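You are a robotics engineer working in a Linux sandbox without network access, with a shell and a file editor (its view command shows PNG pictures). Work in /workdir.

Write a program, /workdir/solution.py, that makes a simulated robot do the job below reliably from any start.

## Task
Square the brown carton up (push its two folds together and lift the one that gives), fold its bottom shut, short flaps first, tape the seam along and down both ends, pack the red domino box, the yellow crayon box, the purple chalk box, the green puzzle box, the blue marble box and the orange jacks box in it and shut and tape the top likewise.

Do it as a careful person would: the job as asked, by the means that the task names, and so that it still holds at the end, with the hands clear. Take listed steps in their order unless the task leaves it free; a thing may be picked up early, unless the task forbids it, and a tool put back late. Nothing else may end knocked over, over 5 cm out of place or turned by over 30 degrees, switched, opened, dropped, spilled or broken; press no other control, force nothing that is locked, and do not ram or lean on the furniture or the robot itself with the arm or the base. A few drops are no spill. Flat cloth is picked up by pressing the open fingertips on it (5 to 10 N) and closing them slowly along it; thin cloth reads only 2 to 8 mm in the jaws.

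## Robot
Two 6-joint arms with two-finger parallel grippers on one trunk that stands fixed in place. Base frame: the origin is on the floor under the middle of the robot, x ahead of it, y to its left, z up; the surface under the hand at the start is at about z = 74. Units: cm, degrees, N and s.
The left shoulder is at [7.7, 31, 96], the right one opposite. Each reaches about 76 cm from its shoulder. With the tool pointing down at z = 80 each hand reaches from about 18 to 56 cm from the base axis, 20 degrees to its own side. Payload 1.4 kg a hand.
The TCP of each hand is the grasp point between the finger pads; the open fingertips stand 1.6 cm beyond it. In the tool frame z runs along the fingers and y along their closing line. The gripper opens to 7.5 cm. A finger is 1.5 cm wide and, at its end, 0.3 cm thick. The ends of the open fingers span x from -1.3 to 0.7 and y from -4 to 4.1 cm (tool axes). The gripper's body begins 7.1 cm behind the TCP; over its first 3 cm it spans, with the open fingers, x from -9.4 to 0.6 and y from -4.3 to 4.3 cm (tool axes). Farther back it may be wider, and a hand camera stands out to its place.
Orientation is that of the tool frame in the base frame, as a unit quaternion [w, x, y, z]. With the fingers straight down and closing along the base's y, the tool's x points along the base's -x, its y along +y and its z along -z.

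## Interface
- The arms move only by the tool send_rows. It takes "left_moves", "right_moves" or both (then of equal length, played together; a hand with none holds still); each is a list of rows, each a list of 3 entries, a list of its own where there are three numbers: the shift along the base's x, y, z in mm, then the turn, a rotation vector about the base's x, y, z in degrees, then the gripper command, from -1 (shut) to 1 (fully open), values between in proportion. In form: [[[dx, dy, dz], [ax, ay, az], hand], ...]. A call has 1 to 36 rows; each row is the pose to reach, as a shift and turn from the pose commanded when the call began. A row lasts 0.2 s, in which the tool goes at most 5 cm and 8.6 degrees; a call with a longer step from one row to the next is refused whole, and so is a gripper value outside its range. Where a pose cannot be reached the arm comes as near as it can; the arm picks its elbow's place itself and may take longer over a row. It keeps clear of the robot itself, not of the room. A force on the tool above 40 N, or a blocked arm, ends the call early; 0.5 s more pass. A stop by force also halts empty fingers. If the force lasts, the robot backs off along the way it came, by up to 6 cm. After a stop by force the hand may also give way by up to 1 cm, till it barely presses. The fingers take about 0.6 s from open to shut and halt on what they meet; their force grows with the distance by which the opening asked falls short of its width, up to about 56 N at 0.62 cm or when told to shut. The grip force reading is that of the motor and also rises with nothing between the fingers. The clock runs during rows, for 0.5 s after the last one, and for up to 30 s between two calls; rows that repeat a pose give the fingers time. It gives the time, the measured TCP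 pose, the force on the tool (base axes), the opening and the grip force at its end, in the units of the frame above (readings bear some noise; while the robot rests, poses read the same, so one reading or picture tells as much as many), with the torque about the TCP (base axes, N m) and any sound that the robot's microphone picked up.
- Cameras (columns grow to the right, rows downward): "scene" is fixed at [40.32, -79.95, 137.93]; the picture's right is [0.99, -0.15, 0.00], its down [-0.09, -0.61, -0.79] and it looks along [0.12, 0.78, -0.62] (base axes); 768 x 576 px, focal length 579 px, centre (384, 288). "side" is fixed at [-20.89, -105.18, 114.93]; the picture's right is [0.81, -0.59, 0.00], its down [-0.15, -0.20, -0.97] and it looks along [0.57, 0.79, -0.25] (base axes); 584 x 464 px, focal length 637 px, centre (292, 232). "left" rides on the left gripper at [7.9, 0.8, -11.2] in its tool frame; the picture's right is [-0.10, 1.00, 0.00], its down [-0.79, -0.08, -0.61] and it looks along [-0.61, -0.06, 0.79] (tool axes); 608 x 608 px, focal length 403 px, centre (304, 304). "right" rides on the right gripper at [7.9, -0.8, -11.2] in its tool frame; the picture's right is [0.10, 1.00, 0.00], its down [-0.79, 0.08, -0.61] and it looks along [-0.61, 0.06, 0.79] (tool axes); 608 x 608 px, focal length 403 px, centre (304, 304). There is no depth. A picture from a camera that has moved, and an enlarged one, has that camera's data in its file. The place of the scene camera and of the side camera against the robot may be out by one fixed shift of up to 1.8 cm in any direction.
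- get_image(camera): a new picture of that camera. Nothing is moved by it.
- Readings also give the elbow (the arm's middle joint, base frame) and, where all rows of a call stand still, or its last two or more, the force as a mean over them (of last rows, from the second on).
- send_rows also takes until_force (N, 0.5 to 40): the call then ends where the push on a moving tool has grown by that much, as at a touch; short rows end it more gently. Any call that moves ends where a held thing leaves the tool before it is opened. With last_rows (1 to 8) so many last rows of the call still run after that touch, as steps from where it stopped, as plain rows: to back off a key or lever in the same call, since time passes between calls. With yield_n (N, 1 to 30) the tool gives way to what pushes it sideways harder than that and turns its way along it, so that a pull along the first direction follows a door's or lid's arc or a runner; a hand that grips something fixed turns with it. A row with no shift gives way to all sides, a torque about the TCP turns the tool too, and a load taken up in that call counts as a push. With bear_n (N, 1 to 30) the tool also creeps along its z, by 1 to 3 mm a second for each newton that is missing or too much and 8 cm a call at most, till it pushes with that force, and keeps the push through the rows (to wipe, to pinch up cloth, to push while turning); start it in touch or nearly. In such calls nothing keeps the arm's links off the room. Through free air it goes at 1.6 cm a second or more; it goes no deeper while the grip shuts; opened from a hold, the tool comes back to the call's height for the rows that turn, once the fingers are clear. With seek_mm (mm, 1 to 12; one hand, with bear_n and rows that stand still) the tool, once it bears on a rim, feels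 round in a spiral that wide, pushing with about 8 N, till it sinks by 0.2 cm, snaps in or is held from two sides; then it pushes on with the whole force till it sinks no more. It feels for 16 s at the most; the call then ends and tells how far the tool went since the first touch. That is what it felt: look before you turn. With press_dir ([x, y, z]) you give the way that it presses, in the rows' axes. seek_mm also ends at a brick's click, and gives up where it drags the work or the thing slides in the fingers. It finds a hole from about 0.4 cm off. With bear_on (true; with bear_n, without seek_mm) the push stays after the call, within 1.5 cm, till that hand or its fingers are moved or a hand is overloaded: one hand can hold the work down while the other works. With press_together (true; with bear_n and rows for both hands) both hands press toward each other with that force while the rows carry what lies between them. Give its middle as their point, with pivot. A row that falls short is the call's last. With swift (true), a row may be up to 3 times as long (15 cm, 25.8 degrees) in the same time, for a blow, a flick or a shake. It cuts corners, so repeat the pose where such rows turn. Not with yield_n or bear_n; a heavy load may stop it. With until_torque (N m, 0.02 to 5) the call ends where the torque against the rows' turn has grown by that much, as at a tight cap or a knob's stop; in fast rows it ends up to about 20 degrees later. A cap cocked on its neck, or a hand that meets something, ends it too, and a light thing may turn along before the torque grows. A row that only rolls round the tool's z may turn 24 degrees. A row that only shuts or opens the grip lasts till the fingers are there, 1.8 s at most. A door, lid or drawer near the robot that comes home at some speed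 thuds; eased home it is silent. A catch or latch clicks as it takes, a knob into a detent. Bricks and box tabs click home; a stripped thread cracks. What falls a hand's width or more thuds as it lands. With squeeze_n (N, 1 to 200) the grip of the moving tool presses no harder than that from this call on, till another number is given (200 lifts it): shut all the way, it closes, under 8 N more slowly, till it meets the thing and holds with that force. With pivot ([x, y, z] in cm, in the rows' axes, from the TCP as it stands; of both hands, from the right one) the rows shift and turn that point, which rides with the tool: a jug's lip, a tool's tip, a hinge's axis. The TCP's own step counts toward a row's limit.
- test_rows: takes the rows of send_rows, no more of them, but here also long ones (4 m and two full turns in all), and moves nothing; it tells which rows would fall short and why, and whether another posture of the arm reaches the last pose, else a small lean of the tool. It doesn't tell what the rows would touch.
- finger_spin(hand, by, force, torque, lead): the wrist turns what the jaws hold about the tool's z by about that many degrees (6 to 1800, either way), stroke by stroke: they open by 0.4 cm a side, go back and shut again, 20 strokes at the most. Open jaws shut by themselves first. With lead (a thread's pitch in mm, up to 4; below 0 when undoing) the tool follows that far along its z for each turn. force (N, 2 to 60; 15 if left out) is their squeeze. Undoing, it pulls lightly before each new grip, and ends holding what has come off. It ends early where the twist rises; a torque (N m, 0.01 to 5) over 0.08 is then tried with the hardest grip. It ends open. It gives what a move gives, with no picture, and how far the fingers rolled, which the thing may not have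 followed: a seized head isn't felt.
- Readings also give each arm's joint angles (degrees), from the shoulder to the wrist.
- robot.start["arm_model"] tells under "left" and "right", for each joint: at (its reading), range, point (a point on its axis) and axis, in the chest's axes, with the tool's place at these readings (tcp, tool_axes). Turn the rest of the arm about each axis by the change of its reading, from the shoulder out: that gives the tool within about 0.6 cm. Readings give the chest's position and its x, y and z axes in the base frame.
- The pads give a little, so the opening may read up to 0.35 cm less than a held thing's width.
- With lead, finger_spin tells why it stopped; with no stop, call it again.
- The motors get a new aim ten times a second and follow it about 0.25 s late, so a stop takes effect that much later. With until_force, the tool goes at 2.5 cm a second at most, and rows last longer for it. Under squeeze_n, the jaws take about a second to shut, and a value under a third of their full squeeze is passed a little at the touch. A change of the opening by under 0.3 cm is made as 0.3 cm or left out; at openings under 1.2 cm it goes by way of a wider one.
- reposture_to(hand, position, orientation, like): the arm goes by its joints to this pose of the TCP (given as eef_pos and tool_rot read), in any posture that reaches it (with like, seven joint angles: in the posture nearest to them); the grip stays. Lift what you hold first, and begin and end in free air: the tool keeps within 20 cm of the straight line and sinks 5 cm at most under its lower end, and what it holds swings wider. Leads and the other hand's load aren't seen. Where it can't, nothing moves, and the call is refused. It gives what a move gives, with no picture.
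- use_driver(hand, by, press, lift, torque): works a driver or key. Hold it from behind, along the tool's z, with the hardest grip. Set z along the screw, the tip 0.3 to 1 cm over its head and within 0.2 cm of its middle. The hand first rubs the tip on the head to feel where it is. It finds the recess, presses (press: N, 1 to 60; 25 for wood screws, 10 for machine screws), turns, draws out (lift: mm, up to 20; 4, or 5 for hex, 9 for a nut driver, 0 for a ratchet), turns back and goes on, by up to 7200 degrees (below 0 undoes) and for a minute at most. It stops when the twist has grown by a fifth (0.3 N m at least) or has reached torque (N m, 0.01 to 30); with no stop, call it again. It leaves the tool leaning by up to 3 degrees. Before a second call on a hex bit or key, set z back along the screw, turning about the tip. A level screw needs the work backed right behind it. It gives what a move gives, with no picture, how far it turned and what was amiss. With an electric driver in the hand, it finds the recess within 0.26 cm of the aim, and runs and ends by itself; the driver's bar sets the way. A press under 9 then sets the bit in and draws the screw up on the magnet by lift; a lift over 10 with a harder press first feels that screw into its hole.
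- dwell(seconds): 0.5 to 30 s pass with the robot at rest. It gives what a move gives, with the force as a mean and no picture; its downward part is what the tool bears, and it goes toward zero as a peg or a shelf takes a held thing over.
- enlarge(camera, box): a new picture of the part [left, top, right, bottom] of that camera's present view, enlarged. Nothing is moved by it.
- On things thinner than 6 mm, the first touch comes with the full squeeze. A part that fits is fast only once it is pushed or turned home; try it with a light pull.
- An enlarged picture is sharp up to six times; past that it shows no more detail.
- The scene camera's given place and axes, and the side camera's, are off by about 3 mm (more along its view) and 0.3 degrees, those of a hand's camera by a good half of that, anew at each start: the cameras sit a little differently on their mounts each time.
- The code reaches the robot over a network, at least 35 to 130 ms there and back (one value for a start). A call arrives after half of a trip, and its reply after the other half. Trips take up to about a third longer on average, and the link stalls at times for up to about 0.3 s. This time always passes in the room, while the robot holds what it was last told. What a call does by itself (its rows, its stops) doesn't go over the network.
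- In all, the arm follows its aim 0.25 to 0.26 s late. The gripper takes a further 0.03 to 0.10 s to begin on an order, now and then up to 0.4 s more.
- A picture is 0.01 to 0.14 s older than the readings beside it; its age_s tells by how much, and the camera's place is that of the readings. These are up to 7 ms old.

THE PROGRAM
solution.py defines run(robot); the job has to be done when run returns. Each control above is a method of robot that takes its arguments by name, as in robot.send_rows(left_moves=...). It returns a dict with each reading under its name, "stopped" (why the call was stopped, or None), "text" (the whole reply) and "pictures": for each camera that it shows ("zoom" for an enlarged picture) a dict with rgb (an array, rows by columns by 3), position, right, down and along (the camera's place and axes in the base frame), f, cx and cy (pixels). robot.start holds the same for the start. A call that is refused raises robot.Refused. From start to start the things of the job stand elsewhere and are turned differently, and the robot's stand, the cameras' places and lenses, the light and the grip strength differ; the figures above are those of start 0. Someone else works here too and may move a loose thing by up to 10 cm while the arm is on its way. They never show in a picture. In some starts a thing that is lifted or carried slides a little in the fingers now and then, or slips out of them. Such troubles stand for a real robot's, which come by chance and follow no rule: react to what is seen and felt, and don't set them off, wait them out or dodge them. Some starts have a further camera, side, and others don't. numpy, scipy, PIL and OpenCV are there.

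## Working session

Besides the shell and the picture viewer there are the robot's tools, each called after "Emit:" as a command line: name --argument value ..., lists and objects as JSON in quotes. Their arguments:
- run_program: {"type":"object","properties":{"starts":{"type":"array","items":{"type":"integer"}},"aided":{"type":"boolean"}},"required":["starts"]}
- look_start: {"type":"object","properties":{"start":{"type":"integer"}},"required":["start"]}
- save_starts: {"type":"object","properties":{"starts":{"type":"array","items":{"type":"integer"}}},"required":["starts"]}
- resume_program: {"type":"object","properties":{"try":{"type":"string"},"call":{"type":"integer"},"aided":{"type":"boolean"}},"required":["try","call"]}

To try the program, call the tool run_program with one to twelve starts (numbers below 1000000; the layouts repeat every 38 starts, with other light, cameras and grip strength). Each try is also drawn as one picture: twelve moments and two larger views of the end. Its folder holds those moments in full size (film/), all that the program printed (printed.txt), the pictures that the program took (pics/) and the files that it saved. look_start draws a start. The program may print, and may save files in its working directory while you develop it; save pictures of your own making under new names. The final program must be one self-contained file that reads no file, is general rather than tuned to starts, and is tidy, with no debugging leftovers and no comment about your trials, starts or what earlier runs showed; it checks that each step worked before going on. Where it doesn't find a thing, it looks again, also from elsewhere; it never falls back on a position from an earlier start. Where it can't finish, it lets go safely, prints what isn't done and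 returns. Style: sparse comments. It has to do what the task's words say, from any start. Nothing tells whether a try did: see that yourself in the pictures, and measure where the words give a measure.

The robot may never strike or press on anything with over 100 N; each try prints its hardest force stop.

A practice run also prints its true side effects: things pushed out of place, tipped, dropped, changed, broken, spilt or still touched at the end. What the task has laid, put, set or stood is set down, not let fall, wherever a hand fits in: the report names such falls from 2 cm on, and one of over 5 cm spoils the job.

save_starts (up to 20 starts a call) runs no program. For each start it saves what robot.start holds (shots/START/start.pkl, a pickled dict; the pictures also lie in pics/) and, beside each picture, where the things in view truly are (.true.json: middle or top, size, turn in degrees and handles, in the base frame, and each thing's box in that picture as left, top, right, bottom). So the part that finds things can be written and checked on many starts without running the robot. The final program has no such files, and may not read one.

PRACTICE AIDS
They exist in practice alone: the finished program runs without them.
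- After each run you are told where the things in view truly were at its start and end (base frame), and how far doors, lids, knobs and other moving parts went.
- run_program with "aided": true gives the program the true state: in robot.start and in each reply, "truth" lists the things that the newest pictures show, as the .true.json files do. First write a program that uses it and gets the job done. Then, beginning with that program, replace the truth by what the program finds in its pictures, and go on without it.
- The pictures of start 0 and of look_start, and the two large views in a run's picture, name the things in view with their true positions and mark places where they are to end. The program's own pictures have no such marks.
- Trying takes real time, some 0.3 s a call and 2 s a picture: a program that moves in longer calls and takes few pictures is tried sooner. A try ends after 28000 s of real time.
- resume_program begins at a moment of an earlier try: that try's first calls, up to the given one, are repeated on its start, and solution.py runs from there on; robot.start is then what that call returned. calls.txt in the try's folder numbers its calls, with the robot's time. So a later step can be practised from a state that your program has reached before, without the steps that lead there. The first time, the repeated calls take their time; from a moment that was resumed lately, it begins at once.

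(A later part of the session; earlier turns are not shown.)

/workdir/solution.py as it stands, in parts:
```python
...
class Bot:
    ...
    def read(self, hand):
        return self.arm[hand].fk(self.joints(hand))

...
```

```bash
cd /workdir && cat src2/i_job.py
```

```text
# ---------------------------------------------------------------- the job

LYING, UPRIGHT = carton(-180, 90, SHUT, OPEN), carton(90, 90, SHUT, OPEN)
SHEARED = [carton(-90, wall) for wall in (55, 72, 108, 125)]
UNEVEN = [carton(-90, 90, (0, a, 0, b)) for a, b in product((0, 30, 65), repeat=2) if a != b or a == 30]
LYING_PLACE = vec(48.6, -18.5)
# the angles at which the near, the short and the far upper flaps may be left standing
FLAP_STATES = [(0, 0, 0), (0, 30, 0), (0, 65, 0), (0, 75, 12), (0, 80, 28), (0, 85, 42), (0, 88, 53), (25, 88, 53),
               (42, 88, 42), (53, 88, 53), (90, 90, 90)]
# where in the carton each toy's inner lower edge is set down
SLOTS = {"red": (-5, 1.5, 0.7), "yellow": (-5, -2.1, 1.4), "purple": (5, -2.1, 1.4), "green": (5, 1.5, 0.7),
         "blue": (0, -1.7, 3.4), "orange": (0, 1.5, 4.3)}
# how far off its middle a toy is gripped, so that it comes to lie nearer the end wall than the hand can go
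JUT = {"red": 0.3, "yellow": 0.45, "purple": 0.75, "green": 0.95, "blue": 0, "orange": 0}


def over_carton(T, pts):
    return (np.abs(apply(inv(T), pts)[..., :2]) < (LONG, WIDE)).all(-1)


class Job(Gunner):
    """The steps of the job."""

    inside, effort, flap_states, uneven = dict.fromkeys(TOYS, 0.0), 7, FLAP_STATES[:1], False

    def make_room(self):
        """Chooses the place to work at, and clears it and the carton's way there."""
        edge = next((x for x in range(10, 44) if self.table.inset([(x, -8, TABLE), (x, -20, TABLE)]) > 0), None)
        expect(edge, "there is no place on the table that both hands can work at")
        self.spot = vec(np.clip(edge + 11, 43, 49), -13)
        self.landing, self.berth = self.spot + (0, 0.8 * (self.spot[0] - 43)), vec(max(self.spot[0], 47), -24)
        start, end = self.where("carton"), placed(*self.berth, -90)
        self.zones = [block((-20 - 1.5 * t, 20 + 2.5 * t), (-13.5, 13.5), (-1, 9), None, blend(start, end, t))
                      for t in np.linspace(0, 1, 5)]
        self.zones.append(block((-17, 20), (-14.5, 16), (-1, 9), None, placed(*self.spot, -90)))
        if self.in_the_way(*self.things["gun"]):
            self.stage_gun()
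        for name in sorted(TOYS, key=lambda n: self.where(n)[0, 3]):
            if self.in_the_way(*self.things[name]):
                self.move_toy(name, lambda: self.waiting_places(name))
        self.zones = self.zones[-2:]

    def waiting_places(self, name):
        places = self.free_places(name, np.arange(24, 66, 3), np.arange(-4, 42, 3), (-60, -20, 20, 90), self.zones)
        base = self.bot.arm["left"].base
        places.sort(key=lambda p: max(45, np.linalg.norm(p[1][:3, 3] - base)) / 8 - min(p[0], 4.5) + abs(p[1][1, 0]))
        return [T for room, T in places[:60] if room > 1]

    def see_sleeve(self):
        """Finds the carton on its long wall, and the angle of its end walls."""
        def attempt(angle, T, level, reach):
            """T is the middle of the lower (level -1) or of the upper wall (1), as seen from above."""
            return locate(views, carton(0, angle), T @ pose(-level * WIDE * cosd(angle) * X), reach, 2 * reach)

        shape, T = self.things["carton"]
        guess = T @ pose(-WIDE * cosd(shape.wall) * X)
        self.bot.stand_back(apply(guess, carton(0).corners[::3]))
        views = [self.bot.view("scene", guess[:3, 3] + 6 * Z, 30)]
        seen = max((attempt(a, guess @ pose(x * X), -1, 3) for a in (2, 25, 50, 70, 80, 90) for x in (0, -4.5)),
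                   key=lambda s: s.merit)
        for step in (8, 4, 2, 1):
            wall = seen.shape.wall
            others = [attempt(a, seen.T @ pose(level * WIDE * cosd(wall) * X), level, 0.5)
                      for a in (wall - step, wall + step) for level in (-1, 1) if a > 1]
            seen = max([seen] + others, key=lambda s: s.merit)
        self.things["carton"] = seen.shape, seen.T
        if not seen.sure:
            self.see_carton([carton(0, a) for a in (2, 25, 50, 70, 90, 110)], reach=4, free=HANDS)
        return self.things["carton"][0].wall

    def square(self):
        for least in (89, 89, 87, 85, 85):
            wall = self.see_sleeve()
            if wall >= least:
                return
            if wall < 8:
                self.things["carton"] = FLAT, self.where("carton")
                self.lay_out(self.berth)
            if wall < 65:
                self.raise_fold()
            else:
                self.bend_over()
        raise Failure("the carton does not stay square")

    def bend_over(self):
        """Presses on top of a sleeve that has sprung back, and takes it well past square."""
        bot, (shape, T) = self.bot, self.things["carton"]
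        C = T @ pose(-WIDE * cosd(shape.wall) * X)

        def on_top(angle):
            p = apply(C, (LONG - 2.5 + 2 * WIDE * cosd(angle), 0, 2 * WIDE * sind(angle) + 2 * BOARD))
            return reaching(p, aim(leaning(C[:3, 0], 15), -C[:3, 1]))

        bot.shut("right")
        self.approach(right=shifted(on_top(shape.wall), 3 * Z))
        bot.settle("right", tries=1)
        bot.move(right=on_top(shape.wall), push={"right": -5 * Z}, step=0.8)
        bot.move(right=[on_top(a) for a in np.linspace(shape.wall, 138, 8)[1:]], push={"right": -10 * Z}, step=0.8)
        bot.robot.dwell(seconds=6)
        bot.move(right=[on_top(a) for a in (125, 110, 95)], push={"right": -2 * Z}, step=1.2)
        bot.move(right=shifted(on_top(95), 4 * Z), push={"right": 0 * Z}, step=1)
        self.things["carton"] = carton(0), C

    def raise_fold(self):
        """Holds the left fold, and lifts the right one up and over, far enough for the creases to take."""
        bot, (shape, T) = self.bot, self.things["carton"]
        C = T @ pose((-WIDE * cosd(shape.wall), 0, 0))
        u, v = C[:3, 0], C[:3, 1]
        flat, stay, low, slack, floor = shape.wall < 8, 0.0, 0.0, 0.0, 0.0

        def finger(x, z, lean):
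            return reaching(apply(C, (x, 0, z)), aim(leaning(u, lean), -v))

        def holding(out=0.0, up=0.0):
            return finger(stay - 11 - out, low + up, 42)

        def fold_at(angle, lean=28):
            deep = np.interp(angle, (2, 30), (0, 1))
            T = finger(LONG + 2 * WIDE * cosd(angle) + 0.5 * deep + slack, floor + 2 * WIDE * sind(angle), lean)
            return shifted(T, T[:3, 2] * (0.3 + 1.2 * deep))

        def squeeze(force):
            return {"left": force * u - 3 * Z, "right": -force * u}

        beside = finger(28.5, 1.2, 28) if flat else shifted(fold_at(shape.wall), 2 * u)
        bot.shut(*HANDS)
        self.approach(left=holding(1.5, 6), right=shifted(beside, 4.5 * Z))
        bot.move(left=holding(1.5, 1.2), right=beside, step=1.5)
        bot.settle(*HANDS)
        if flat:
            bot.move(left=holding(1.5), right=finger(28.5, 0, 28), push=each(-3 * Z), rows=3)
            floor, low = bot.miss("right")[2], bot.miss("left")[2]
            bot.move(right=finger(28.5, floor + 0.3, 28), push={"right": 0 * Z}, rows=2)
            bot.settle("right", within=0.15)
            bot.move(left=holding(), right=finger(26, floor + 0.3, 28), push=squeeze(4), rows=4)
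            bot.press(**squeeze(9))
            stay, slack = bot.miss("left") @ u, bot.miss("right") @ u
            expect(abs(slack - stay) < 3, "the fingers have missed the carton's folds")
            bot.move(left=holding(), right=finger(26 + slack, floor + 2.8, 28), step=0.7)
            bot.press(**squeeze(18), rows=6)
            bot.press_together(28, rows=self.effort)
        else:
            bot.move(left=holding(1.5), push={"left": -3 * Z}, rows=3)
            bot.move(left=holding(), right=fold_at(shape.wall), rows=4)
        for angle, force in ((20, 17), (30, 14), (45, 8), (60, 4), (75, 2), (88, 2)):
            if angle > shape.wall:
                bot.move(right=fold_at(angle), push=squeeze(force if flat else min(force, 9)), step=1.0)
                if flat and angle == 45 and (bot.miss("right") - bot.miss("left")) @ u > 0.8:
                    self.effort = 11
                    bot.move(right=fold_at(4), step=1.0)
                    raise Failure("the folds do not give")
                expect(np.linalg.norm(bot.miss("right")) < 4, "the fold does not rise")
        bot.move(right=fold_at(97, 45), push={"right": -2 * u - 2 * Z}, step=1)
        bot.press(right=-1.5 * u - 9 * Z)
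        bot.move(left=[holding(2, 1), holding(7, 5), holding(16, 10)], push={"left": 0 * Z})
        for angle, lean, force in ((110, 40, 8), (122, 30, 6), (142, 20, 6)):
            bot.move(right=fold_at(angle, lean), push={"right": -u - force * Z}, step=1.0)
        bot.robot.dwell(seconds=6)
        bot.move(right=[fold_at(a, 25) for a in (125, 110, 95)], push={"right": -2 * Z}, step=1.5)
        bot.move(right=[shifted(fold_at(80, 25), d) for d in (2 * u + Z, 5 * (u + Z))], push={"right": 0 * Z})
        self.things["carton"] = carton(0), shifted(C, -3 * u)

    def tumble(self):
        """Clamps the end walls near their near edges and lifts, so that the carton rolls over onto its far wall."""
        bot, (before, T) = self.bot, self.things["carton"]
        out, low = 4.5, 1.1
        start = T @ pose((0, -out, before.middle - low))
        end = placed(*LYING_PLACE, -90) @ pose((0, -low, LYING.middle + out))
        top = TABLE + np.hypot(LYING.middle + out, before.middle - low) + 0.5
        frames = [blend(start, end, t) for t in (0.1, 0.3, 0.55, 0.8, 1, 1, 1)]
        rises = 0.35, 0.7, 0.95, 1, 0.7, 0.3, -0.05
        frames = [shifted(F, rise * (top - F[2, 3]) * Z) for F, rise in zip(frames, rises)]

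        def hands(F, off, up=0.0):
            v, poses = F[:3, 1], {}
            for hand in HANDS:
                u = bot.arm[hand].side * F[:3, 0]
                R = aim(leaning(u, 45), -v * cosd(15) + (Z + u) * sind(15) * sind(45))
                poses[hand] = reaching(F[:3, 3] - u * (LONG + 0.3 + off) + up * Z, R, vec(0.7, 0, 1.6))
            return poses

        def squeeze(F):
            return {"left": 7.5 * F[:3, 0], "right": -7.5 * F[:3, 0]}

        def spread(F):
            return (bot.miss("right") - bot.miss("left")) @ F[:3, 0] / 2

        bot.shut(*HANDS)
        self.approach(**hands(start, 4, 2))
        bot.move(**hands(start, 1.2))
        bot.settle(*HANDS)
        bot.move(**hands(start, 0), push=squeeze(start), rows=6)
        off, stray = spread(start), each(0 * Z)
        expect(abs(off) < 1.5, "the fingers have missed the carton's end walls")
        for F in frames:
            bot.move(**{h: shifted(U, -stray[h]) for h, U in hands(F, off).items()}, push=squeeze(F), step=0.7)
            if spread(F) < -1.25:
                break
            stray = {h: np.clip(0.5 * (stray[h] + bot.miss(h) * (1, 0, 1)), -1.5, 1.5) for h in HANDS}
        bot.move(**hands(F, 1.5), push=each(0 * Z), rows=6)
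        bot.move(**hands(F, 4.5, 2))
        self.see_carton([LYING, before], placed(*LYING_PLACE, -90), 4, 12, HANDS)
        expect(self.things["carton"][0] is LYING, "the carton has not turned over")

    def set_on_end(self, after):
        """Pinches the upper long flap of the lying carton, and rolls the carton onto its far end."""
        if self.things["carton"][0].roll:
            self.slide(LYING_PLACE, within=(1.4, 5))
        place = self.landing
        bot, arm, (before, T) = self.bot, self.bot.arm["left"], self.things["carton"]
        far, near = before.corners[:, 1].max(), before.corners[:, 1].min()
        pivots = T @ pose(far * Y), placed(*place, -90) @ pose(-(WIDE + BOARD) * Y)
        frames = [shifted(blend(*pivots, t * t), min(1.5, 9 * t, 9 - 9 * t) * Z)
                  @ pose(R=rot(X, -90 * t)) @ pose(-far * Y) for t in np.linspace(0, 1, 10)]

        def pinch(x, lean, deep):
            R = aim(Y * cosd(lean) + X * sind(lean), Y * sind(lean) - X * cosd(lean))
            return reaching((x, near + deep, 2 * WIDE + 1.5 * BOARD), R, vec(-0.3, 0, 1.2))

        def before_edge(G):
            raised = G @ pose(R=rot(X, 14 * np.sign(G[2, 1])))
            return shifted(raised, (near - 2.4 - G[1, 3]) * Y - X)

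        def merit(G):
            room, q = before.clearance(apply(G, outline(3.0))).min(), arm.ik(T @ before_edge(G))[0]
            margins = [arm.margin(T @ G) + 8, arm.margin(frames[-1] @ G) - 4, 4 * arm.from_body(q),
                       4 * arm.from_body(arm.ik(T @ G)[0])]
            return min(*margins, 6, 30 * room - 9) + G[1, 3] - near - abs(G[0, 3]) / 2

        G = max((pinch(*p) for p in product((1, 0, -2, -4), (45, 52, 60, 68), (2.6, 3.2, 4))), key=merit)
        clear = before_edge(G)
        bot.jaws(left=4.5, rows=2)
        self.approach(left=T @ clear)
        bot.settle("left")
        bot.move(left=T @ G, step=1.2)
        bot.settle("left", tries=1)
        bot.jaws(left=0, squeeze=30, rows=6)
        held = 0.1 < bot.width("left") < 1.2
        if held:
            bot.move(left=[F @ G for F in frames[1:]] + [shifted(frames[-1] @ G, -0.2 * Z)], step=1.2, turn=4)
        bot.jaws(left=3.5)
        bot.move(left=frames[-1] @ shifted(G, clear[:3, 3] - G[:3, 3] - 2.5 * X) if held else T @ clear, step=1.5)
        self.see_carton([after, before], placed(*place, -90), 3, 8, HANDS)
        expect(self.things["carton"][0] is after, "the carton has not come to stand")

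    def stand(self):
        shape = self.things["carton"][0]
        if shape.roll == 0:
            if abs(shape.wall - 90) > 8:
                self.square()
            self.set_on_end(carton(-90))

    def see_shear(self):
        """Finds the sleeve on its end, and the angle of its end walls."""
        views = self.see_carton(self.standing([(0, 0, 0)]), reach=3, turn=12, free=HANDS)
        for step in (4, 2):
            shape, T = self.things["carton"]
            found = [locate(views, carton(-90, shape.wall + k * step, shape.bottom), T, 0.5, 4) for k in range(-3, 4)]
            weights = np.exp([25 * s.merit for s in found])
            wall = round(np.average([s.shape.wall for s in found], weights=weights))
            T = min(found, key=lambda s: abs(s.shape.wall - wall)).T
            k = 2 * int(T[1, 0] > 0)
            self.things["carton"] = carton(-90, wall, shape.bottom[k:] + shape.bottom[:k]), slid(T, (0, 0, 90 * k))
        return self.things["carton"]

    def true_up(self):
        """Sets the sleeve on its end square and in its place, if its flaps are all still up."""
        if not self.things["carton"][0].limp:
            return
        for slack in (1, 1, 1.2, 1.4, 1.6):
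            shape, T = self.see_shear()
            errors = np.linalg.norm(T[:2, 3] - self.landing), abs(yaw_of(T) + 90), abs(shape.wall - 90)
            if not shape.limp or (np.array(errors) < slack * vec(3.5, 8, 2.9)).all():
                self.things["carton"] = carton(-90, 90, shape.bottom), T
                return
            self.carry_sleeve(placed(*self.landing, yaw_of(T) - np.clip(yaw_of(T) + 90, -40, 40)))
        raise Failure("the carton does not stay square")

    def carry_sleeve(self, goal):
< truncated lines 282-537 >
...        close = self.glance("right", apply(B, (6, 0, -2)), 30, rot(Z, bearing) @ B[:3, 0], 45)
            views = self.see_carton([self.upper(90, 90, 90)], reach=2, views=[close] if close else [])
            down, along = self.tape_seen(self.hinges(), views)
            if down > 4 and along > length:
                return True
        return False

    def tape_half(self, length):
        """Tapes the right end, so that the tape then reaches this far along the seam."""
        for force in (5, 6, 7):
            if not self.held:
                self.pick_gun()
            if self.bot.idle(["left"]):
                self.hold_down()
                if length < 15:
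                    self.see_carton(self.standing([(90, 90, 90), (40, 90, 90), (90, 90, 40)]), reach=2)
                    expect(min(self.things["carton"][0].flaps) == 90, "the long flaps are not down")
            self.strip(self.hinges(), force, self.hold_down)
            self.rest_gun()
            if length > 15:
                self.let_up()
            if self.tape_reaches(length):
                return self.let_up()
        raise Failure("the tape does not stick")

    def let_up(self):
        if not self.bot.idle(["left"]):
            self.bot.move(left=shifted(self.bot.goal("left"), 4 * Z), push={"left": 0 * Z}, step=1)
            self.see_carton(free=HANDS)

    def fold_and_tape(self):
        """Folds the upper flaps down from where they stand, and lays the first strip."""
        near, short, far = self.things["carton"][0].flaps
        self.stage_gun()
        if self.things["carton"][0].limp:
            self.true_up()
            self.slide(self.landing, within=(6, 13))
        else:
            self.slide(self.spot, within=(2, 6) if far < 20 else (4, 8))
        if near < 40:
            if short < 45:
                self.flap_states = FLAP_STATES[:3]
                self.fold_short_flaps()
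            self.flap_states = FLAP_STATES[2:8]
            self.fold_far_flap(far)
            self.flap_states = FLAP_STATES[5:10]
            self.fold_near_flap()
        self.flap_states = FLAP_STATES[6:]
        self.tape_half(12)

    def tape_on(self):
        self.stage_gun()
        self.slide(self.spot, within=(3, 7))
        self.tape_half(20.5)

    def turn_over(self):
        if self.things["carton"][0].roll == -90:
            self.slide(self.spot, within=(4, 8))
            self.tumble()
        if self.things["carton"][0] is LYING:
            self.flap_states = FLAP_STATES[:1]
            self.set_on_end(UPRIGHT)

    def way_in(self, name):
        """The toy's poses from over the carton down to its place, where it stands on its inner edge."""
        x, side = SLOTS[name][0], np.sign(SLOTS[name][1])
        last = pose(SLOTS[name], rot(X, 21 * side)) @ pose(side * TOYS[name][1] / 2 * Y)
        poses = [pose((0.4 * x, 0, 19.5)), pose((0.85 * x, 0, 9)),
                 pose(last[:3, 3] * (0.93, 0.55, 1) + 4 * Z, rot(X, 13 * side)), last]
        return [self.where("carton") @ P @ pose(R=rot(Z, 180 * (x < 0))) @ pose(JUT[name] * X) for P in poses]

    def stow(self, name):
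        """Lowers the toy that the right hand holds into the carton, and takes the hand out."""
        bot, arm = self.bot, self.bot.arm["right"]
        self.approach(right=self.way_in(name)[0] @ arm.grip)
        way = [T @ arm.grip for T in self.way_in(name)]
        stops = (0.25, 0.6, 1), (1,), (0.4, 0.75)
        bot.creep("right", [blend(a, b, t) for a, b, ts in zip(way, way[1:], stops) for t in ts])
        bot.move(right=way[3], step=0.5, turn=2)
        expect(abs(bot.width("right") - TOYS[name][1]) < 0.6, f"the {name} box has left the hand")
        arm.weight = 0.0
        bot.press(right=-2 * Z, rows=3)
        bot.press(right=0 * Z, rows=1)
        del self.held["right"]
        arm.carry()
        way = [shifted(T, max(0.0, bot.miss("right")[2] - 0.7) * Z) for T in way]
        out = [shifted(way[3], 0.5 * Z - 2.2 * way[3][:3, 2]), way[2], way[1], blend(way[1], way[0], 0.3)]
        for spare in (0.9, 2, 3):
            bot.jaws(right=min(7.5, TOYS[name][1] + spare))
            bot.move(right=out, step=1.1)
            bot.jaws(right=1)
            if bot.width("right") < 2:
                return bot.move(right=way[0])
            # it was wedged between the fingers
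            bot.move(right=[way[1], way[2], shifted(way[3], 0.7 * Z)], step=0.9)
        raise Failure(f"the {name} box does not leave the hand")

    def look_inside(self):
        """The toys whose colour the carton shows more of than at the last look."""
        T, before = self.where("carton"), self.inside
        view = self.glance("right", T[:3, 3] + 4 * Z, 29, T[:3, 0], 75)
        self.see_carton(reach=2, views=[view] if view else [])
        if view:
            within = over_carton(self.where("carton"), CELLS)
            self.inside = {name: 0.25 * from_above(view, name, 4)[1][within].sum() for name in TOYS}
        return [name for name in TOYS if self.inside[name] > before[name] + 3]

    def find_fallen(self, name):
        (shape, T), before = self.things["carton"], self.inside
        near = name in TOYS and shape is UPRIGHT and gap(T, self.where(name))[0] < 22
        if not (near and name in self.look_inside()):
            with suppress(Failure):
                return self.find(name)
            expect(near and self.see_inside(name).fair, f"the {name} is not to be found")
        del self.things[name]
        self.inside = before
        for attempt in range(4):
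            if self.fish_out(name, attempt):
                return

    def see_inside(self, name):
        """Finds a toy in the carton, where it may lie askew on others."""
        bot, C, views, found = self.bot, self.where("carton"), [], []
        target = apply(C, 4 * Z)
        bot.shut("right")
        for eye in ((7, 0, 33), (-2, 3, 33), (-2, -3, 33)):
            bot.travel("right", watching(target, apply(C, eye), C[:3, 0]))
            views.append(bot.view("right"))
            self.see_carton(reach=3, turn=8, views=views)
            C = self.where("carton")
            target = next((p + 4 * Z for p in spots(views[-1], name, 5, 4, 4) if over_carton(C, p)), target)
        for shape, level, yaw in product(toy_sides(name), (0.7, 3.7), (0, 90)):
            T = locate(views, shape, shifted(placed(*target[:2], yaw), level * Z), 3, 45).T
            found += [Sighting(views, shape, turned(T, rot(T[:3, 0], roll), apply(T, shape.size[2] * Z)),
                               (0.8, 0.8, 0.5, 0.3, 0.2), nudged, (2, 2, 1.5, 10, 10, 20)) for roll in (0, -22, 22)]
        return max(found, key=lambda s: s.evidence - 0.45 * s.count)

    def ways_to(self, shape, T):
        """Ways into the carton to a toy, the best first: their merit, the grip, the opening and the hand's poses."""
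        C, rim, found = self.where("carton"), UPRIGHT.corners[:, 2].max(), []
        for flip, lean, twist, tilt, spare in product((0, 180), (0, 12, 24, 36), (0, 15, -15, 30, -30),
                                                      (0, 11, -11, 22, -22), (2.8, 1.7)):
            grip, opening = toy_grip(shape.size, flip, lean, 0, 2.0), min(7.5, shape.size[1] + spare)
            goal = T @ pose(Z * 2 * sind(abs(tilt)), rot(Z, twist) @ rot(X, tilt)) @ grip
            middle, top = (C[:3, 3] - goal[:3, 3]) * (1, 1, 0), TABLE + 23 - goal[2, 3]
            way = [shifted(goal, t * middle + up * Z) for t, up in ((0.7, top), (0.2, 7), (0, 3), (0, 0))]
            pts = np.vstack([apply(inv(C) @ U, outline(opening)) for U in way])
            room = np.maximum(((LONG, WIDE) - np.abs(pts[:, :2])).min(1), pts[:, 2] - rim).min()
            if room > -0.3 and goal[2, 2] < -0.7 and self.bot.arm["right"].margin(*way) > 3:
                cost = (abs(twist) + abs(tilt)) / 40 + lean / 200 - 0.5 * opening
                found.append((min(room, 0.8) - cost, grip, opening, way))
        return sorted(found, key=lambda f: -f[0])

    def fish_out(self, name, attempt):
        """Takes a fallen toy out of the carton again, and lays it on the table. Tells whether it could."""
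        bot, seen = self.bot, self.see_inside(name)
        ways = self.ways_to(seen.shape, seen.T)[attempt:attempt + 5]
        options = ((grip, opening, way, T) for _, grip, opening, way in ways
                   for T in self.handy_places(name, seen.shape) if self.ease("right", T @ grip, opening) > 0.3)
        grip, opening, way, place = next(options, [None] * 4)
        if not seen.fair or way is None:
            return False
        bot.jaws(right=opening)
        bot.travel("right", way[0])
        with suppress(Failure):
            bot.creep("right", [*(blend(way[0], way[1], t) for t in (0.5, 0.8)), *way[1:3]])
            expect(np.linalg.norm(bot.miss("right")) < 1.4, "the hand has met something")
            bot.move(right=way[3], step=0.6)
            if np.linalg.norm(bot.miss("right")) < 1.4:
                bot.jaws(right=0, squeeze=TOY_SQUEEZE, rows=7)
                if abs(bot.width("right") - seen.shape.size[1]) < 0.7:
                    bot.arm["right"].carry(seen.shape, shifted(grip, max(bot.miss("right")[2], 0) * Z), TOY_WEIGHT)
                    self.held["right"] = name, seen.shape, place, opening
                else:
                    bot.jaws(right=opening)
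        bot.move(right=[U for U in way[:0:-1] if U[2, 3] > bot.read("right")[2, 3] + 1] + way[:1], step=1.2)
        if "right" in self.held:
            self.put("right", place, opening)
        return name in self.things

    def handy_places(self, name, shape):
        """Free places beside the carton, the best for the right hand first."""
        found = self.free_places(name, np.arange(27, 54, 3), np.arange(-11, 11, 3), (0, 30, 60, 90, -40, 180, 210),
                                 [block((-14, 14), (-11, 11), (-1, 9), None, self.where("carton"))], shape)
        best = placed(38, -3, 30)
        found.sort(key=lambda p: gap(p[1], best)[0] + abs(wrap(yaw_of(p[1]) - yaw_of(best), 180)) / 15 - min(p[0], 6))
        return [T for room, T in found[:110] if room > 2]

    def pack(self, name):
        size = TOYS[name]
        grip, opening = toy_grip(size, 0, 24 if SLOTS[name][0] else 3, -JUT[name], 1.7), size[1] + 2

        def handy(T):
            return max((self.ease("right", slid(T, (0, 0, turn)) @ grip, opening, [name]), turn) for turn in (0, 180))

        def places():
            return (T for T in self.handy_places(name, self.things[name][0]) if handy(T)[0] > 0.8)

        def plan():
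            shape, T = self.things[name]
            ease, turn = handy(T)
            if ease < 0.2 or shape.size != size:
                raise Moved(f"the {name} box has moved")
            self.things[name] = shape, slid(T, (0, 0, turn))
            return grip, opening, np.eye(4)

        if name not in self.things:
            return
        self.slide(vec(np.clip(self.spot[0] - 4, 40, 43), -26), within=(2.5, 6))
        for _ in range(5):
            if self.things[name][0].size != size:
                self.draw_near(name)
            elif handy(self.where(name))[0] < 0.6:
                self.move_toy(name, places)
        self.take("right", name, plan, TOY_SQUEEZE, size[1], TOY_WEIGHT)
        self.stow(name)
        if name not in self.look_inside() and not self.see_inside(name).fair:
            with suppress(Failure):
                self.search(name, toy_sides(name))
            expect(name not in self.things, f"the {name} box is not in the carton")

    def recover(self):
        """Lets go, and sees how the carton has been left."""
        self.let_go()
        if self.table is None:
            return
        shape = self.things["carton"][0]
        if shape.roll == 0:
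            shapes = [carton(0, wall) for wall in (2, 25, 50, 70, 90, 110)] + [carton(-90)]
        elif shape is LYING:
            shapes = [LYING, UPRIGHT]
        else:
            shapes = self.standing(self.flap_states) + [LYING] * (shape.roll < 0 and shape.flaps[0] == 90)
        views = self.see_carton(shapes, reach=6, turn=30, free=HANDS)
        shape, T = self.things["carton"]
        if shape.roll % 180 and shape.wall == 90 and len(self.flap_states) > 1:
            views += filter(None, (self.glance(h, T[:3, 3] + shape.middle * Z, 40) for h in HANDS
                                   if all(view.camera != h for view in views)))
            self.see_flaps(views)

    def see_flaps(self, views):
        """Finds the angles at which the upper flaps have been left standing."""
        def best(states, T):
            return max((Sighting(views, self.upper(*state), T) for state in states), key=lambda s: s.evidence)

        seen = best(self.flap_states, self.where("carton"))
        for i in (1, 2, 0) if seen.shape.flaps[0] < 90 else ():
            old = seen.shape.flaps
            angles = [a for a in range(old[i] - 15, old[i] + 16, 3) if 0 <= a <= 90]
            seen = best([(*old[:i], a, *old[i + 1:]) for a in angles], seen.T)
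        self.things["carton"] = seen.shape, seen.T

    def persist(self, step, *args):
        """Does a step; after a mishap, puts things in order and does it again."""
        mishaps = 0.0
        while True:
            try:
                if mishaps:
                    self.recover()
                return step(*args)
            except Exception as trouble:
                mishaps += 0.5 if isinstance(trouble, Moved) else 1
                if mishaps >= 7:
                    raise

    def steps(self):
        def seal(end):
            return [(f"folding the {end} shut", self.fold_and_tape),
                    (f"turning the carton for the {end}'s second strip", lambda: self.slide(self.spot, half_turn=True)),
                    (f"taping the {end}'s second end", self.tape_on)]

        return [("finding the carton", self.calibrate), ("finding the other things", self.survey),
                ("making room", self.make_room), ("squaring the carton", self.square),
                ("standing it on end", self.stand), *seal("bottom"), ("turning it upright", self.turn_over),
                *[(f"packing the {name} box", lambda name=name: self.pack(name)) for name in TOYS],
                *seal("top"), ("putting the tape gun back", self.return_gun)]

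    def leave(self):
        """Lets go of everything, and takes the hands clear."""
        for step in (self.let_go, self.return_gun, lambda: self.bot.stand_back(BENCH)):
            try:
                step()
            except Exception as trouble:
                print("While clearing up:", trouble)


def run(robot):
    job = Job(robot)
    steps = job.steps()
    for i, (what, step) in enumerate(steps):
        try:
            job.persist(step)
        except Exception as trouble:
            print(f"Stopped: {trouble}. Not done: {', '.join(what for what, _ in steps[i:])}.")
            break
    else:
        print("The carton is packed and taped.")
    job.leave()
```

```bash
cd /workdir && cat src2/*.py > solution.py && cp solution.py dev/clean_151.py && python -c "import ast;ast.parse(open('solution.py').read())" && grep -n "open(\|truth\|pickle\|print(" solution.py; python -m pyflakes solution.py 2>/dev/null | head; du -sh runs | tail -1; df -h . | tail -1; ls runs | wc -l
```

```text
2725:                print("While clearing up:", trouble)
2735:            print(f"Stopped: {trouble}. Not done: {', '.join(what for what, _ in steps[i:])}.")
2738:        print("The carton is packed and taped.")
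53G	runs
/dev/vda        252G   55G   27G  68% /
290
```

Emit:
run_program --starts '[110,111,112,113,114,115,116,117,118,119,120,121]'

```text
start 110: the program ran to its end; ended at 3166 s after 1952 calls; force stops 0; side effects: none; picture: runs/151_start110/film.png
truly, at the start (base frame, cm): brown carton middle [43.6, -15.3, 74.2], turned -93.0 degrees; red domino box middle [33.1, 4.8, 75.7], turned -121.0 degrees; brown carton inside top [39.7, -15.1, 81.8], turned -93.0 degrees; yellow crayon box middle [59.0, 6.5, 75.1], turned 13.0 degrees; purple chalk box middle [47.9, 6.7, 75.3], turned -111.0 degrees; green puzzle box middle [39.4, 20.4, 75.8], turned 97.0 degrees; blue marble box middle [30.3, 19.4, 75.8], turned -144.0 degrees; orange jacks box middle [53.2, 23.8, 75.5], turned 31.0 degrees; brown carton back bottom flap middle [34.4, -29.8, 75.1], turned to 0.0 degrees (shut 90.0, open 0.0); brown carton front bottom flap middle [35.2, -14.9, 74.2], turned to 0.0 degrees (shut 90.0, open 0.0); brown carton left bottom flap middle [35.8, -11.4, 74.8], turned to 0.0 degrees (shut 90.0, open 0.0); brown carton back wall middle [42.8, -30.3, 75.1], turned to 178.0 degrees (shut 90.0, open 0.0); brown carton left wall middle [43.8, -11.8, 74.8], turned to 2.0 degrees (shut 90.0, open 0.0); brown carton right bottom flap middle [34.6, -33.4, 74.4], turned to -0.0 degrees (shut 90.0, open 0.0); brown carton right wall middle [42.6, -33.8, 74.4], turned to 2.0 degrees (shut 90.0, open 0.0); brown carton back top flap middle [51.2, -30.8, 75.1], turned to 0.0 degrees (shut 90.0, open 0.0)
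truly, at the end (base frame, cm): brown carton middle [51.6, -12.9, 78.7], turned -93.0 degrees; red domino box middle [39.8, -17.0, 76.4], turned -95.0 degrees; brown carton inside top [44.0, -12.5, 74.8], turned -93.0 degrees; yellow crayon box middle [46.7, -17.7, 75.8], turned -97.0 degrees; purple chalk box middle [46.9, -8.1, 76.1], turned -89.0 degrees; green puzzle box middle [40.0, -7.1, 76.5], turned -92.0 degrees; blue marble box middle [47.2, -13.4, 78.9], turned -91.0 degrees; orange jacks box middle [40.7, -12.7, 79.7], turned 88.0 degrees; red tape gun middle [48.7, -63.2, 76.9], turned 23.0 degrees; brown carton left top flap middle [44.4, -5.3, 82.9], turned to 90.0 degrees (shut 90.0, open 0.0); brown carton back top flap middle [40.1, -12.6, 83.3], turned to 90.1 degrees (shut 90.0, open 0.0); brown carton left wall middle [44.6, -1.5, 78.7], turned to 88.7 degrees (shut 90.0, open 0.0); brown carton back wall middle [36.3, -12.4, 78.7], turned to 91.3 degrees (shut 90.0, open 0.0); brown carton front top flap middle [47.8, -12.7, 83.3], turned to 90.3 degrees (shut 90.0, open 0.0); brown carton right top flap middle [43.5, -20.0, 82.9], turned to 90.0 degrees (shut 90.0, open 0.0); brown carton left bottom flap middle [44.4, -5.3, 74.5], turned to 89.7 degrees (shut 90.0, open 0.0)
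truly, parts that move: brown carton back bottom flap turns from 90 (shut) to 0 (open) degrees: 0 at the start, -1 to 90.3 on the way, 90 at the end; brown carton front bottom flap turns from 90 (shut) to 0 (open) degrees: 0 at the start, -1.4 to 90.3 on the way, 90 at the end; brown carton left bottom flap turns from 90 (shut) to 0 (open) degrees: 0 at the start, 0 to 119.2 on the way, 89.7 at the end; brown carton back wall turns from 90 (shut) to 0 (open) degrees: 178 at the start, 55.3 to 178 on the way, 91.3 at the end; brown carton left wall turns from 90 (shut) to 0 (open) degrees: 2 at the start, 2 to 135 on the way, 88.7 at the end; brown carton right bottom flap turns from 90 (shut) to 0 (open) degrees: -0 at the start, -0 to 129.2 on the way, 89.7 at the end; brown carton right wall turns from 90 (shut) to 0 (open) degrees: 2 at the start, 2 to 135 on the way, 88.7 at the end; brown carton back top flap turns from 90 (shut) to 0 (open) degrees: 0 at the start, -1.6 to 90.3 on the way, 90.1 at the end
Stopped: the gun cannot be gripped. Not done: putting the tape gun back.
While clearing up: the gun cannot be gripped

start 111: the program ran to its end; ended at 2467 s after 1549 calls; force stops 0; side effects: none; picture: runs/151_start111/film.png
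truly, at the start (base frame, cm): red domino box middle [31.4, -2.0, 75.7], turned 18.0 degrees; brown carton inside top [43.0, -27.8, 81.8], turned -109.0 degrees; yellow crayon box middle [62.4, 18.3, 75.1], turned -66.0 degrees; purple chalk box middle [63.7, -3.6, 75.3], turned 107.0 degrees; green puzzle box middle [43.3, -8.4, 75.8], turned -168.0 degrees; blue marble box middle [48.7, 11.2, 75.8], turned 54.0 degrees; orange jacks box middle [34.8, 16.9, 75.5], turned 83.0 degrees; pink gift tray middle [45.0, 52.8, 76.5], turned -90.0 degrees; brown carton front bottom flap middle [38.9, -26.4, 74.2], turned to 0.0 degrees (shut 90.0, open 0.0); brown carton left bottom flap middle [40.3, -23.2, 74.8], turned to 0.0 degrees (shut 90.0, open 0.0); brown carton back bottom flap middle [34.1, -40.6, 75.1], turned to 0.0 degrees (shut 90.0, open 0.0); brown carton left wall middle [47.9, -25.7, 74.8], turned to 2.0 degrees (shut 90.0, open 0.0); brown carton right bottom flap middle [33.3, -44.0, 74.4], turned to -0.0 degrees (shut 90.0, open 0.0); brown carton back wall middle [42.0, -43.2, 75.1], turned to 178.0 degrees (shut 90.0, open 0.0); brown carton right wall middle [40.9, -46.6, 74.4], turned to 2.0 degrees (shut 90.0, open 0.0); brown carton left top flap middle [55.5, -28.3, 74.8], turned to 0.0 degrees (shut 90.0, open 0.0)
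truly, at the end (base frame, cm): brown carton middle [51.2, -13.1, 78.7], turned -93.0 degrees; red domino box middle [40.5, -17.2, 76.4], turned -96.0 degrees; brown carton inside top [43.5, -12.7, 74.8], turned -93.0 degrees; yellow crayon box middle [47.4, -17.7, 75.8], turned -94.0 degrees; purple chalk box middle [47.3, -7.7, 76.1], turned -91.0 degrees; green puzzle box middle [40.9, -6.2, 76.5], turned 83.0 degrees; blue marble box middle [47.0, -13.2, 78.9], turned 90.0 degrees; orange jacks box middle [40.4, -12.1, 79.7], turned 88.0 degrees; red tape gun middle [42.1, -69.0, 76.9], turned 4.0 degrees; brown carton left top flap middle [43.7, -5.0, 82.9], turned to 90.0 degrees (shut 90.0, open 0.0); brown carton left wall middle [44.0, -1.2, 78.7], turned to 92.4 degrees (shut 90.0, open 0.0); brown carton back top flap middle [39.7, -11.9, 83.3], turned to 90.1 degrees (shut 90.0, open 0.0); brown carton back wall middle [35.9, -11.7, 78.7], turned to 87.6 degrees (shut 90.0, open 0.0); brown carton left bottom flap middle [43.7, -5.0, 74.5], turned to 89.7 degrees (shut 90.0, open 0.0); brown carton front top flap middle [47.4, -12.9, 83.3], turned to 90.3 degrees (shut 90.0, open 0.0); brown carton back bottom flap middle [39.7, -11.9, 74.2], turned to 90.0 degrees (shut 90.0, open 0.0)
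truly, parts that move: brown carton front bottom flap turns from 90 (shut) to 0 (open) degrees: 0 at the start, -1.4 to 90.3 on the way, 90 at the end; brown carton left bottom flap turns from 90 (shut) to 0 (open) degrees: 0 at the start, 0 to 131 on the way, 89.7 at the end; brown carton back bottom flap turns from 90 (shut) to 0 (open) degrees: 0 at the start, -1.6 to 90.3 on the way, 90 at the end; brown carton left wall turns from 90 (shut) to 0 (open) degrees: 2 at the start, 2 to 135 on the way, 92.4 at the end; brown carton right bottom flap turns from 90 (shut) to 0 (open) degrees: -0 at the start, -0 to 120.1 on the way, 89.7 at the end; brown carton back wall turns from 90 (shut) to 0 (open) degrees: 178 at the start, 54.8 to 178 on the way, 87.6 at the end; brown carton right wall turns from 90 (shut) to 0 (open) degrees: 2 at the start, 2 to 135 on the way, 92.4 at the end; brown carton left top flap turns from 90 (shut) to 0 (open) degrees: 0 at the start, -1.6 to 124 on the way, 90 at the end
The carton is packed and taped.

start 112: the program ran to its end; ended at 2291 s after 1532 calls; force stops 0; side effects: none; picture: runs/151_start112/film.png
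truly, at the start (base frame, cm): brown carton middle [44.6, -26.9, 74.2], turned -66.0 degrees; red domino box middle [41.6, 11.4, 75.7], turned -14.0 degrees; brown carton inside top [41.0, -28.6, 81.8], turned -66.0 degrees; yellow crayon box middle [48.7, -1.6, 75.1], turned -42.0 degrees; purple chalk box middle [71.3, -13.4, 75.3], turned -4.0 degrees; green puzzle box middle [56.4, 12.0, 75.8], turned 67.0 degrees; blue marble box middle [59.4, -9.7, 75.8], turned -174.0 degrees; orange jacks box middle [74.3, 7.8, 75.5], turned 28.0 degrees; brown carton left bottom flap middle [35.9, -27.0, 74.8], turned to 0.0 degrees (shut 90.0, open 0.0); brown carton left wall middle [43.2, -23.7, 74.8], turned to 2.0 degrees (shut 90.0, open 0.0); brown carton front bottom flap middle [37.0, -30.4, 74.2], turned to 0.0 degrees (shut 90.0, open 0.0); brown carton left top flap middle [50.4, -20.4, 74.8], turned to 0.0 degrees (shut 90.0, open 0.0); brown carton front top flap middle [52.3, -23.5, 74.2], turned to 0.0 degrees (shut 90.0, open 0.0); brown carton back bottom flap middle [43.1, -44.1, 75.1], turned to 0.0 degrees (shut 90.0, open 0.0); brown carton back wall middle [50.8, -40.6, 75.1], turned to 178.0 degrees (shut 90.0, open 0.0); brown carton right bottom flap middle [44.9, -47.1, 74.4], turned to -0.0 degrees (shut 90.0, open 0.0)
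truly, at the end (base frame, cm): brown carton middle [53.0, -13.2, 78.7], turned -93.0 degrees; red domino box middle [41.0, -16.9, 76.4], turned -95.0 degrees; brown carton inside top [45.3, -12.8, 74.8], turned -93.0 degrees; yellow crayon box middle [47.8, -18.0, 75.8], turned -99.0 degrees; purple chalk box middle [48.0, -7.1, 76.1], turned 91.0 degrees; green puzzle box middle [41.3, -6.4, 76.5], turned 88.0 degrees; blue marble box middle [49.3, -14.1, 78.9], turned -85.0 degrees; orange jacks box middle [42.1, -12.4, 79.7], turned 88.0 degrees; red tape gun middle [57.1, -70.2, 76.9], turned 2.0 degrees; brown carton left top flap middle [45.5, -5.1, 82.9], turned to 90.0 degrees (shut 90.0, open 0.0); brown carton left wall middle [45.9, -1.3, 78.7], turned to 92.4 degrees (shut 90.0, open 0.0); brown carton back top flap middle [41.5, -11.9, 83.3], turned to 90.1 degrees (shut 90.0, open 0.0); brown carton back wall middle [37.7, -11.7, 78.7], turned to 87.6 degrees (shut 90.0, open 0.0); brown carton left bottom flap middle [45.5, -5.1, 74.5], turned to 89.7 degrees (shut 90.0, open 0.0)
truly, parts that move: brown carton left bottom flap turns from 90 (shut) to 0 (open) degrees: 0 at the start, 0 to 120.3 on the way, 89.7 at the end; brown carton left wall turns from 90 (shut) to 0 (open) degrees: 2 at the start, 2 to 135 on the way, 92.4 at the end; brown carton front bottom flap turns from 90 (shut) to 0 (open) degrees: 0 at the start, -1.3 to 90.3 on the way, 90 at the end; brown carton left top flap turns from 90 (shut) to 0 (open) degrees: 0 at the start, -1.4 to 126.2 on the way, 90 at the end; brown carton front top flap turns from 90 (shut) to 0 (open) degrees: 0 at the start, -1.3 to 90.3 on the way, 90.3 at the end; brown carton back bottom flap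 turns from 90 (shut) to 0 (open) degrees: 0 at the start, 0 to 90.3 on the way, 90 at the end; brown carton back wall turns from 90 (shut) to 0 (open) degrees: 178 at the start, 56.2 to 178 on the way, 87.6 at the end; brown carton right bottom flap turns from 90 (shut) to 0 (open) degrees: -0 at the start, -0 to 128 on the way, 89.7 at the end
The carton is packed and taped.

start 113: the program ran to its end; ended at 2214 s after 1441 calls; force stops 0; side effects: none; picture: runs/151_start113/film.png
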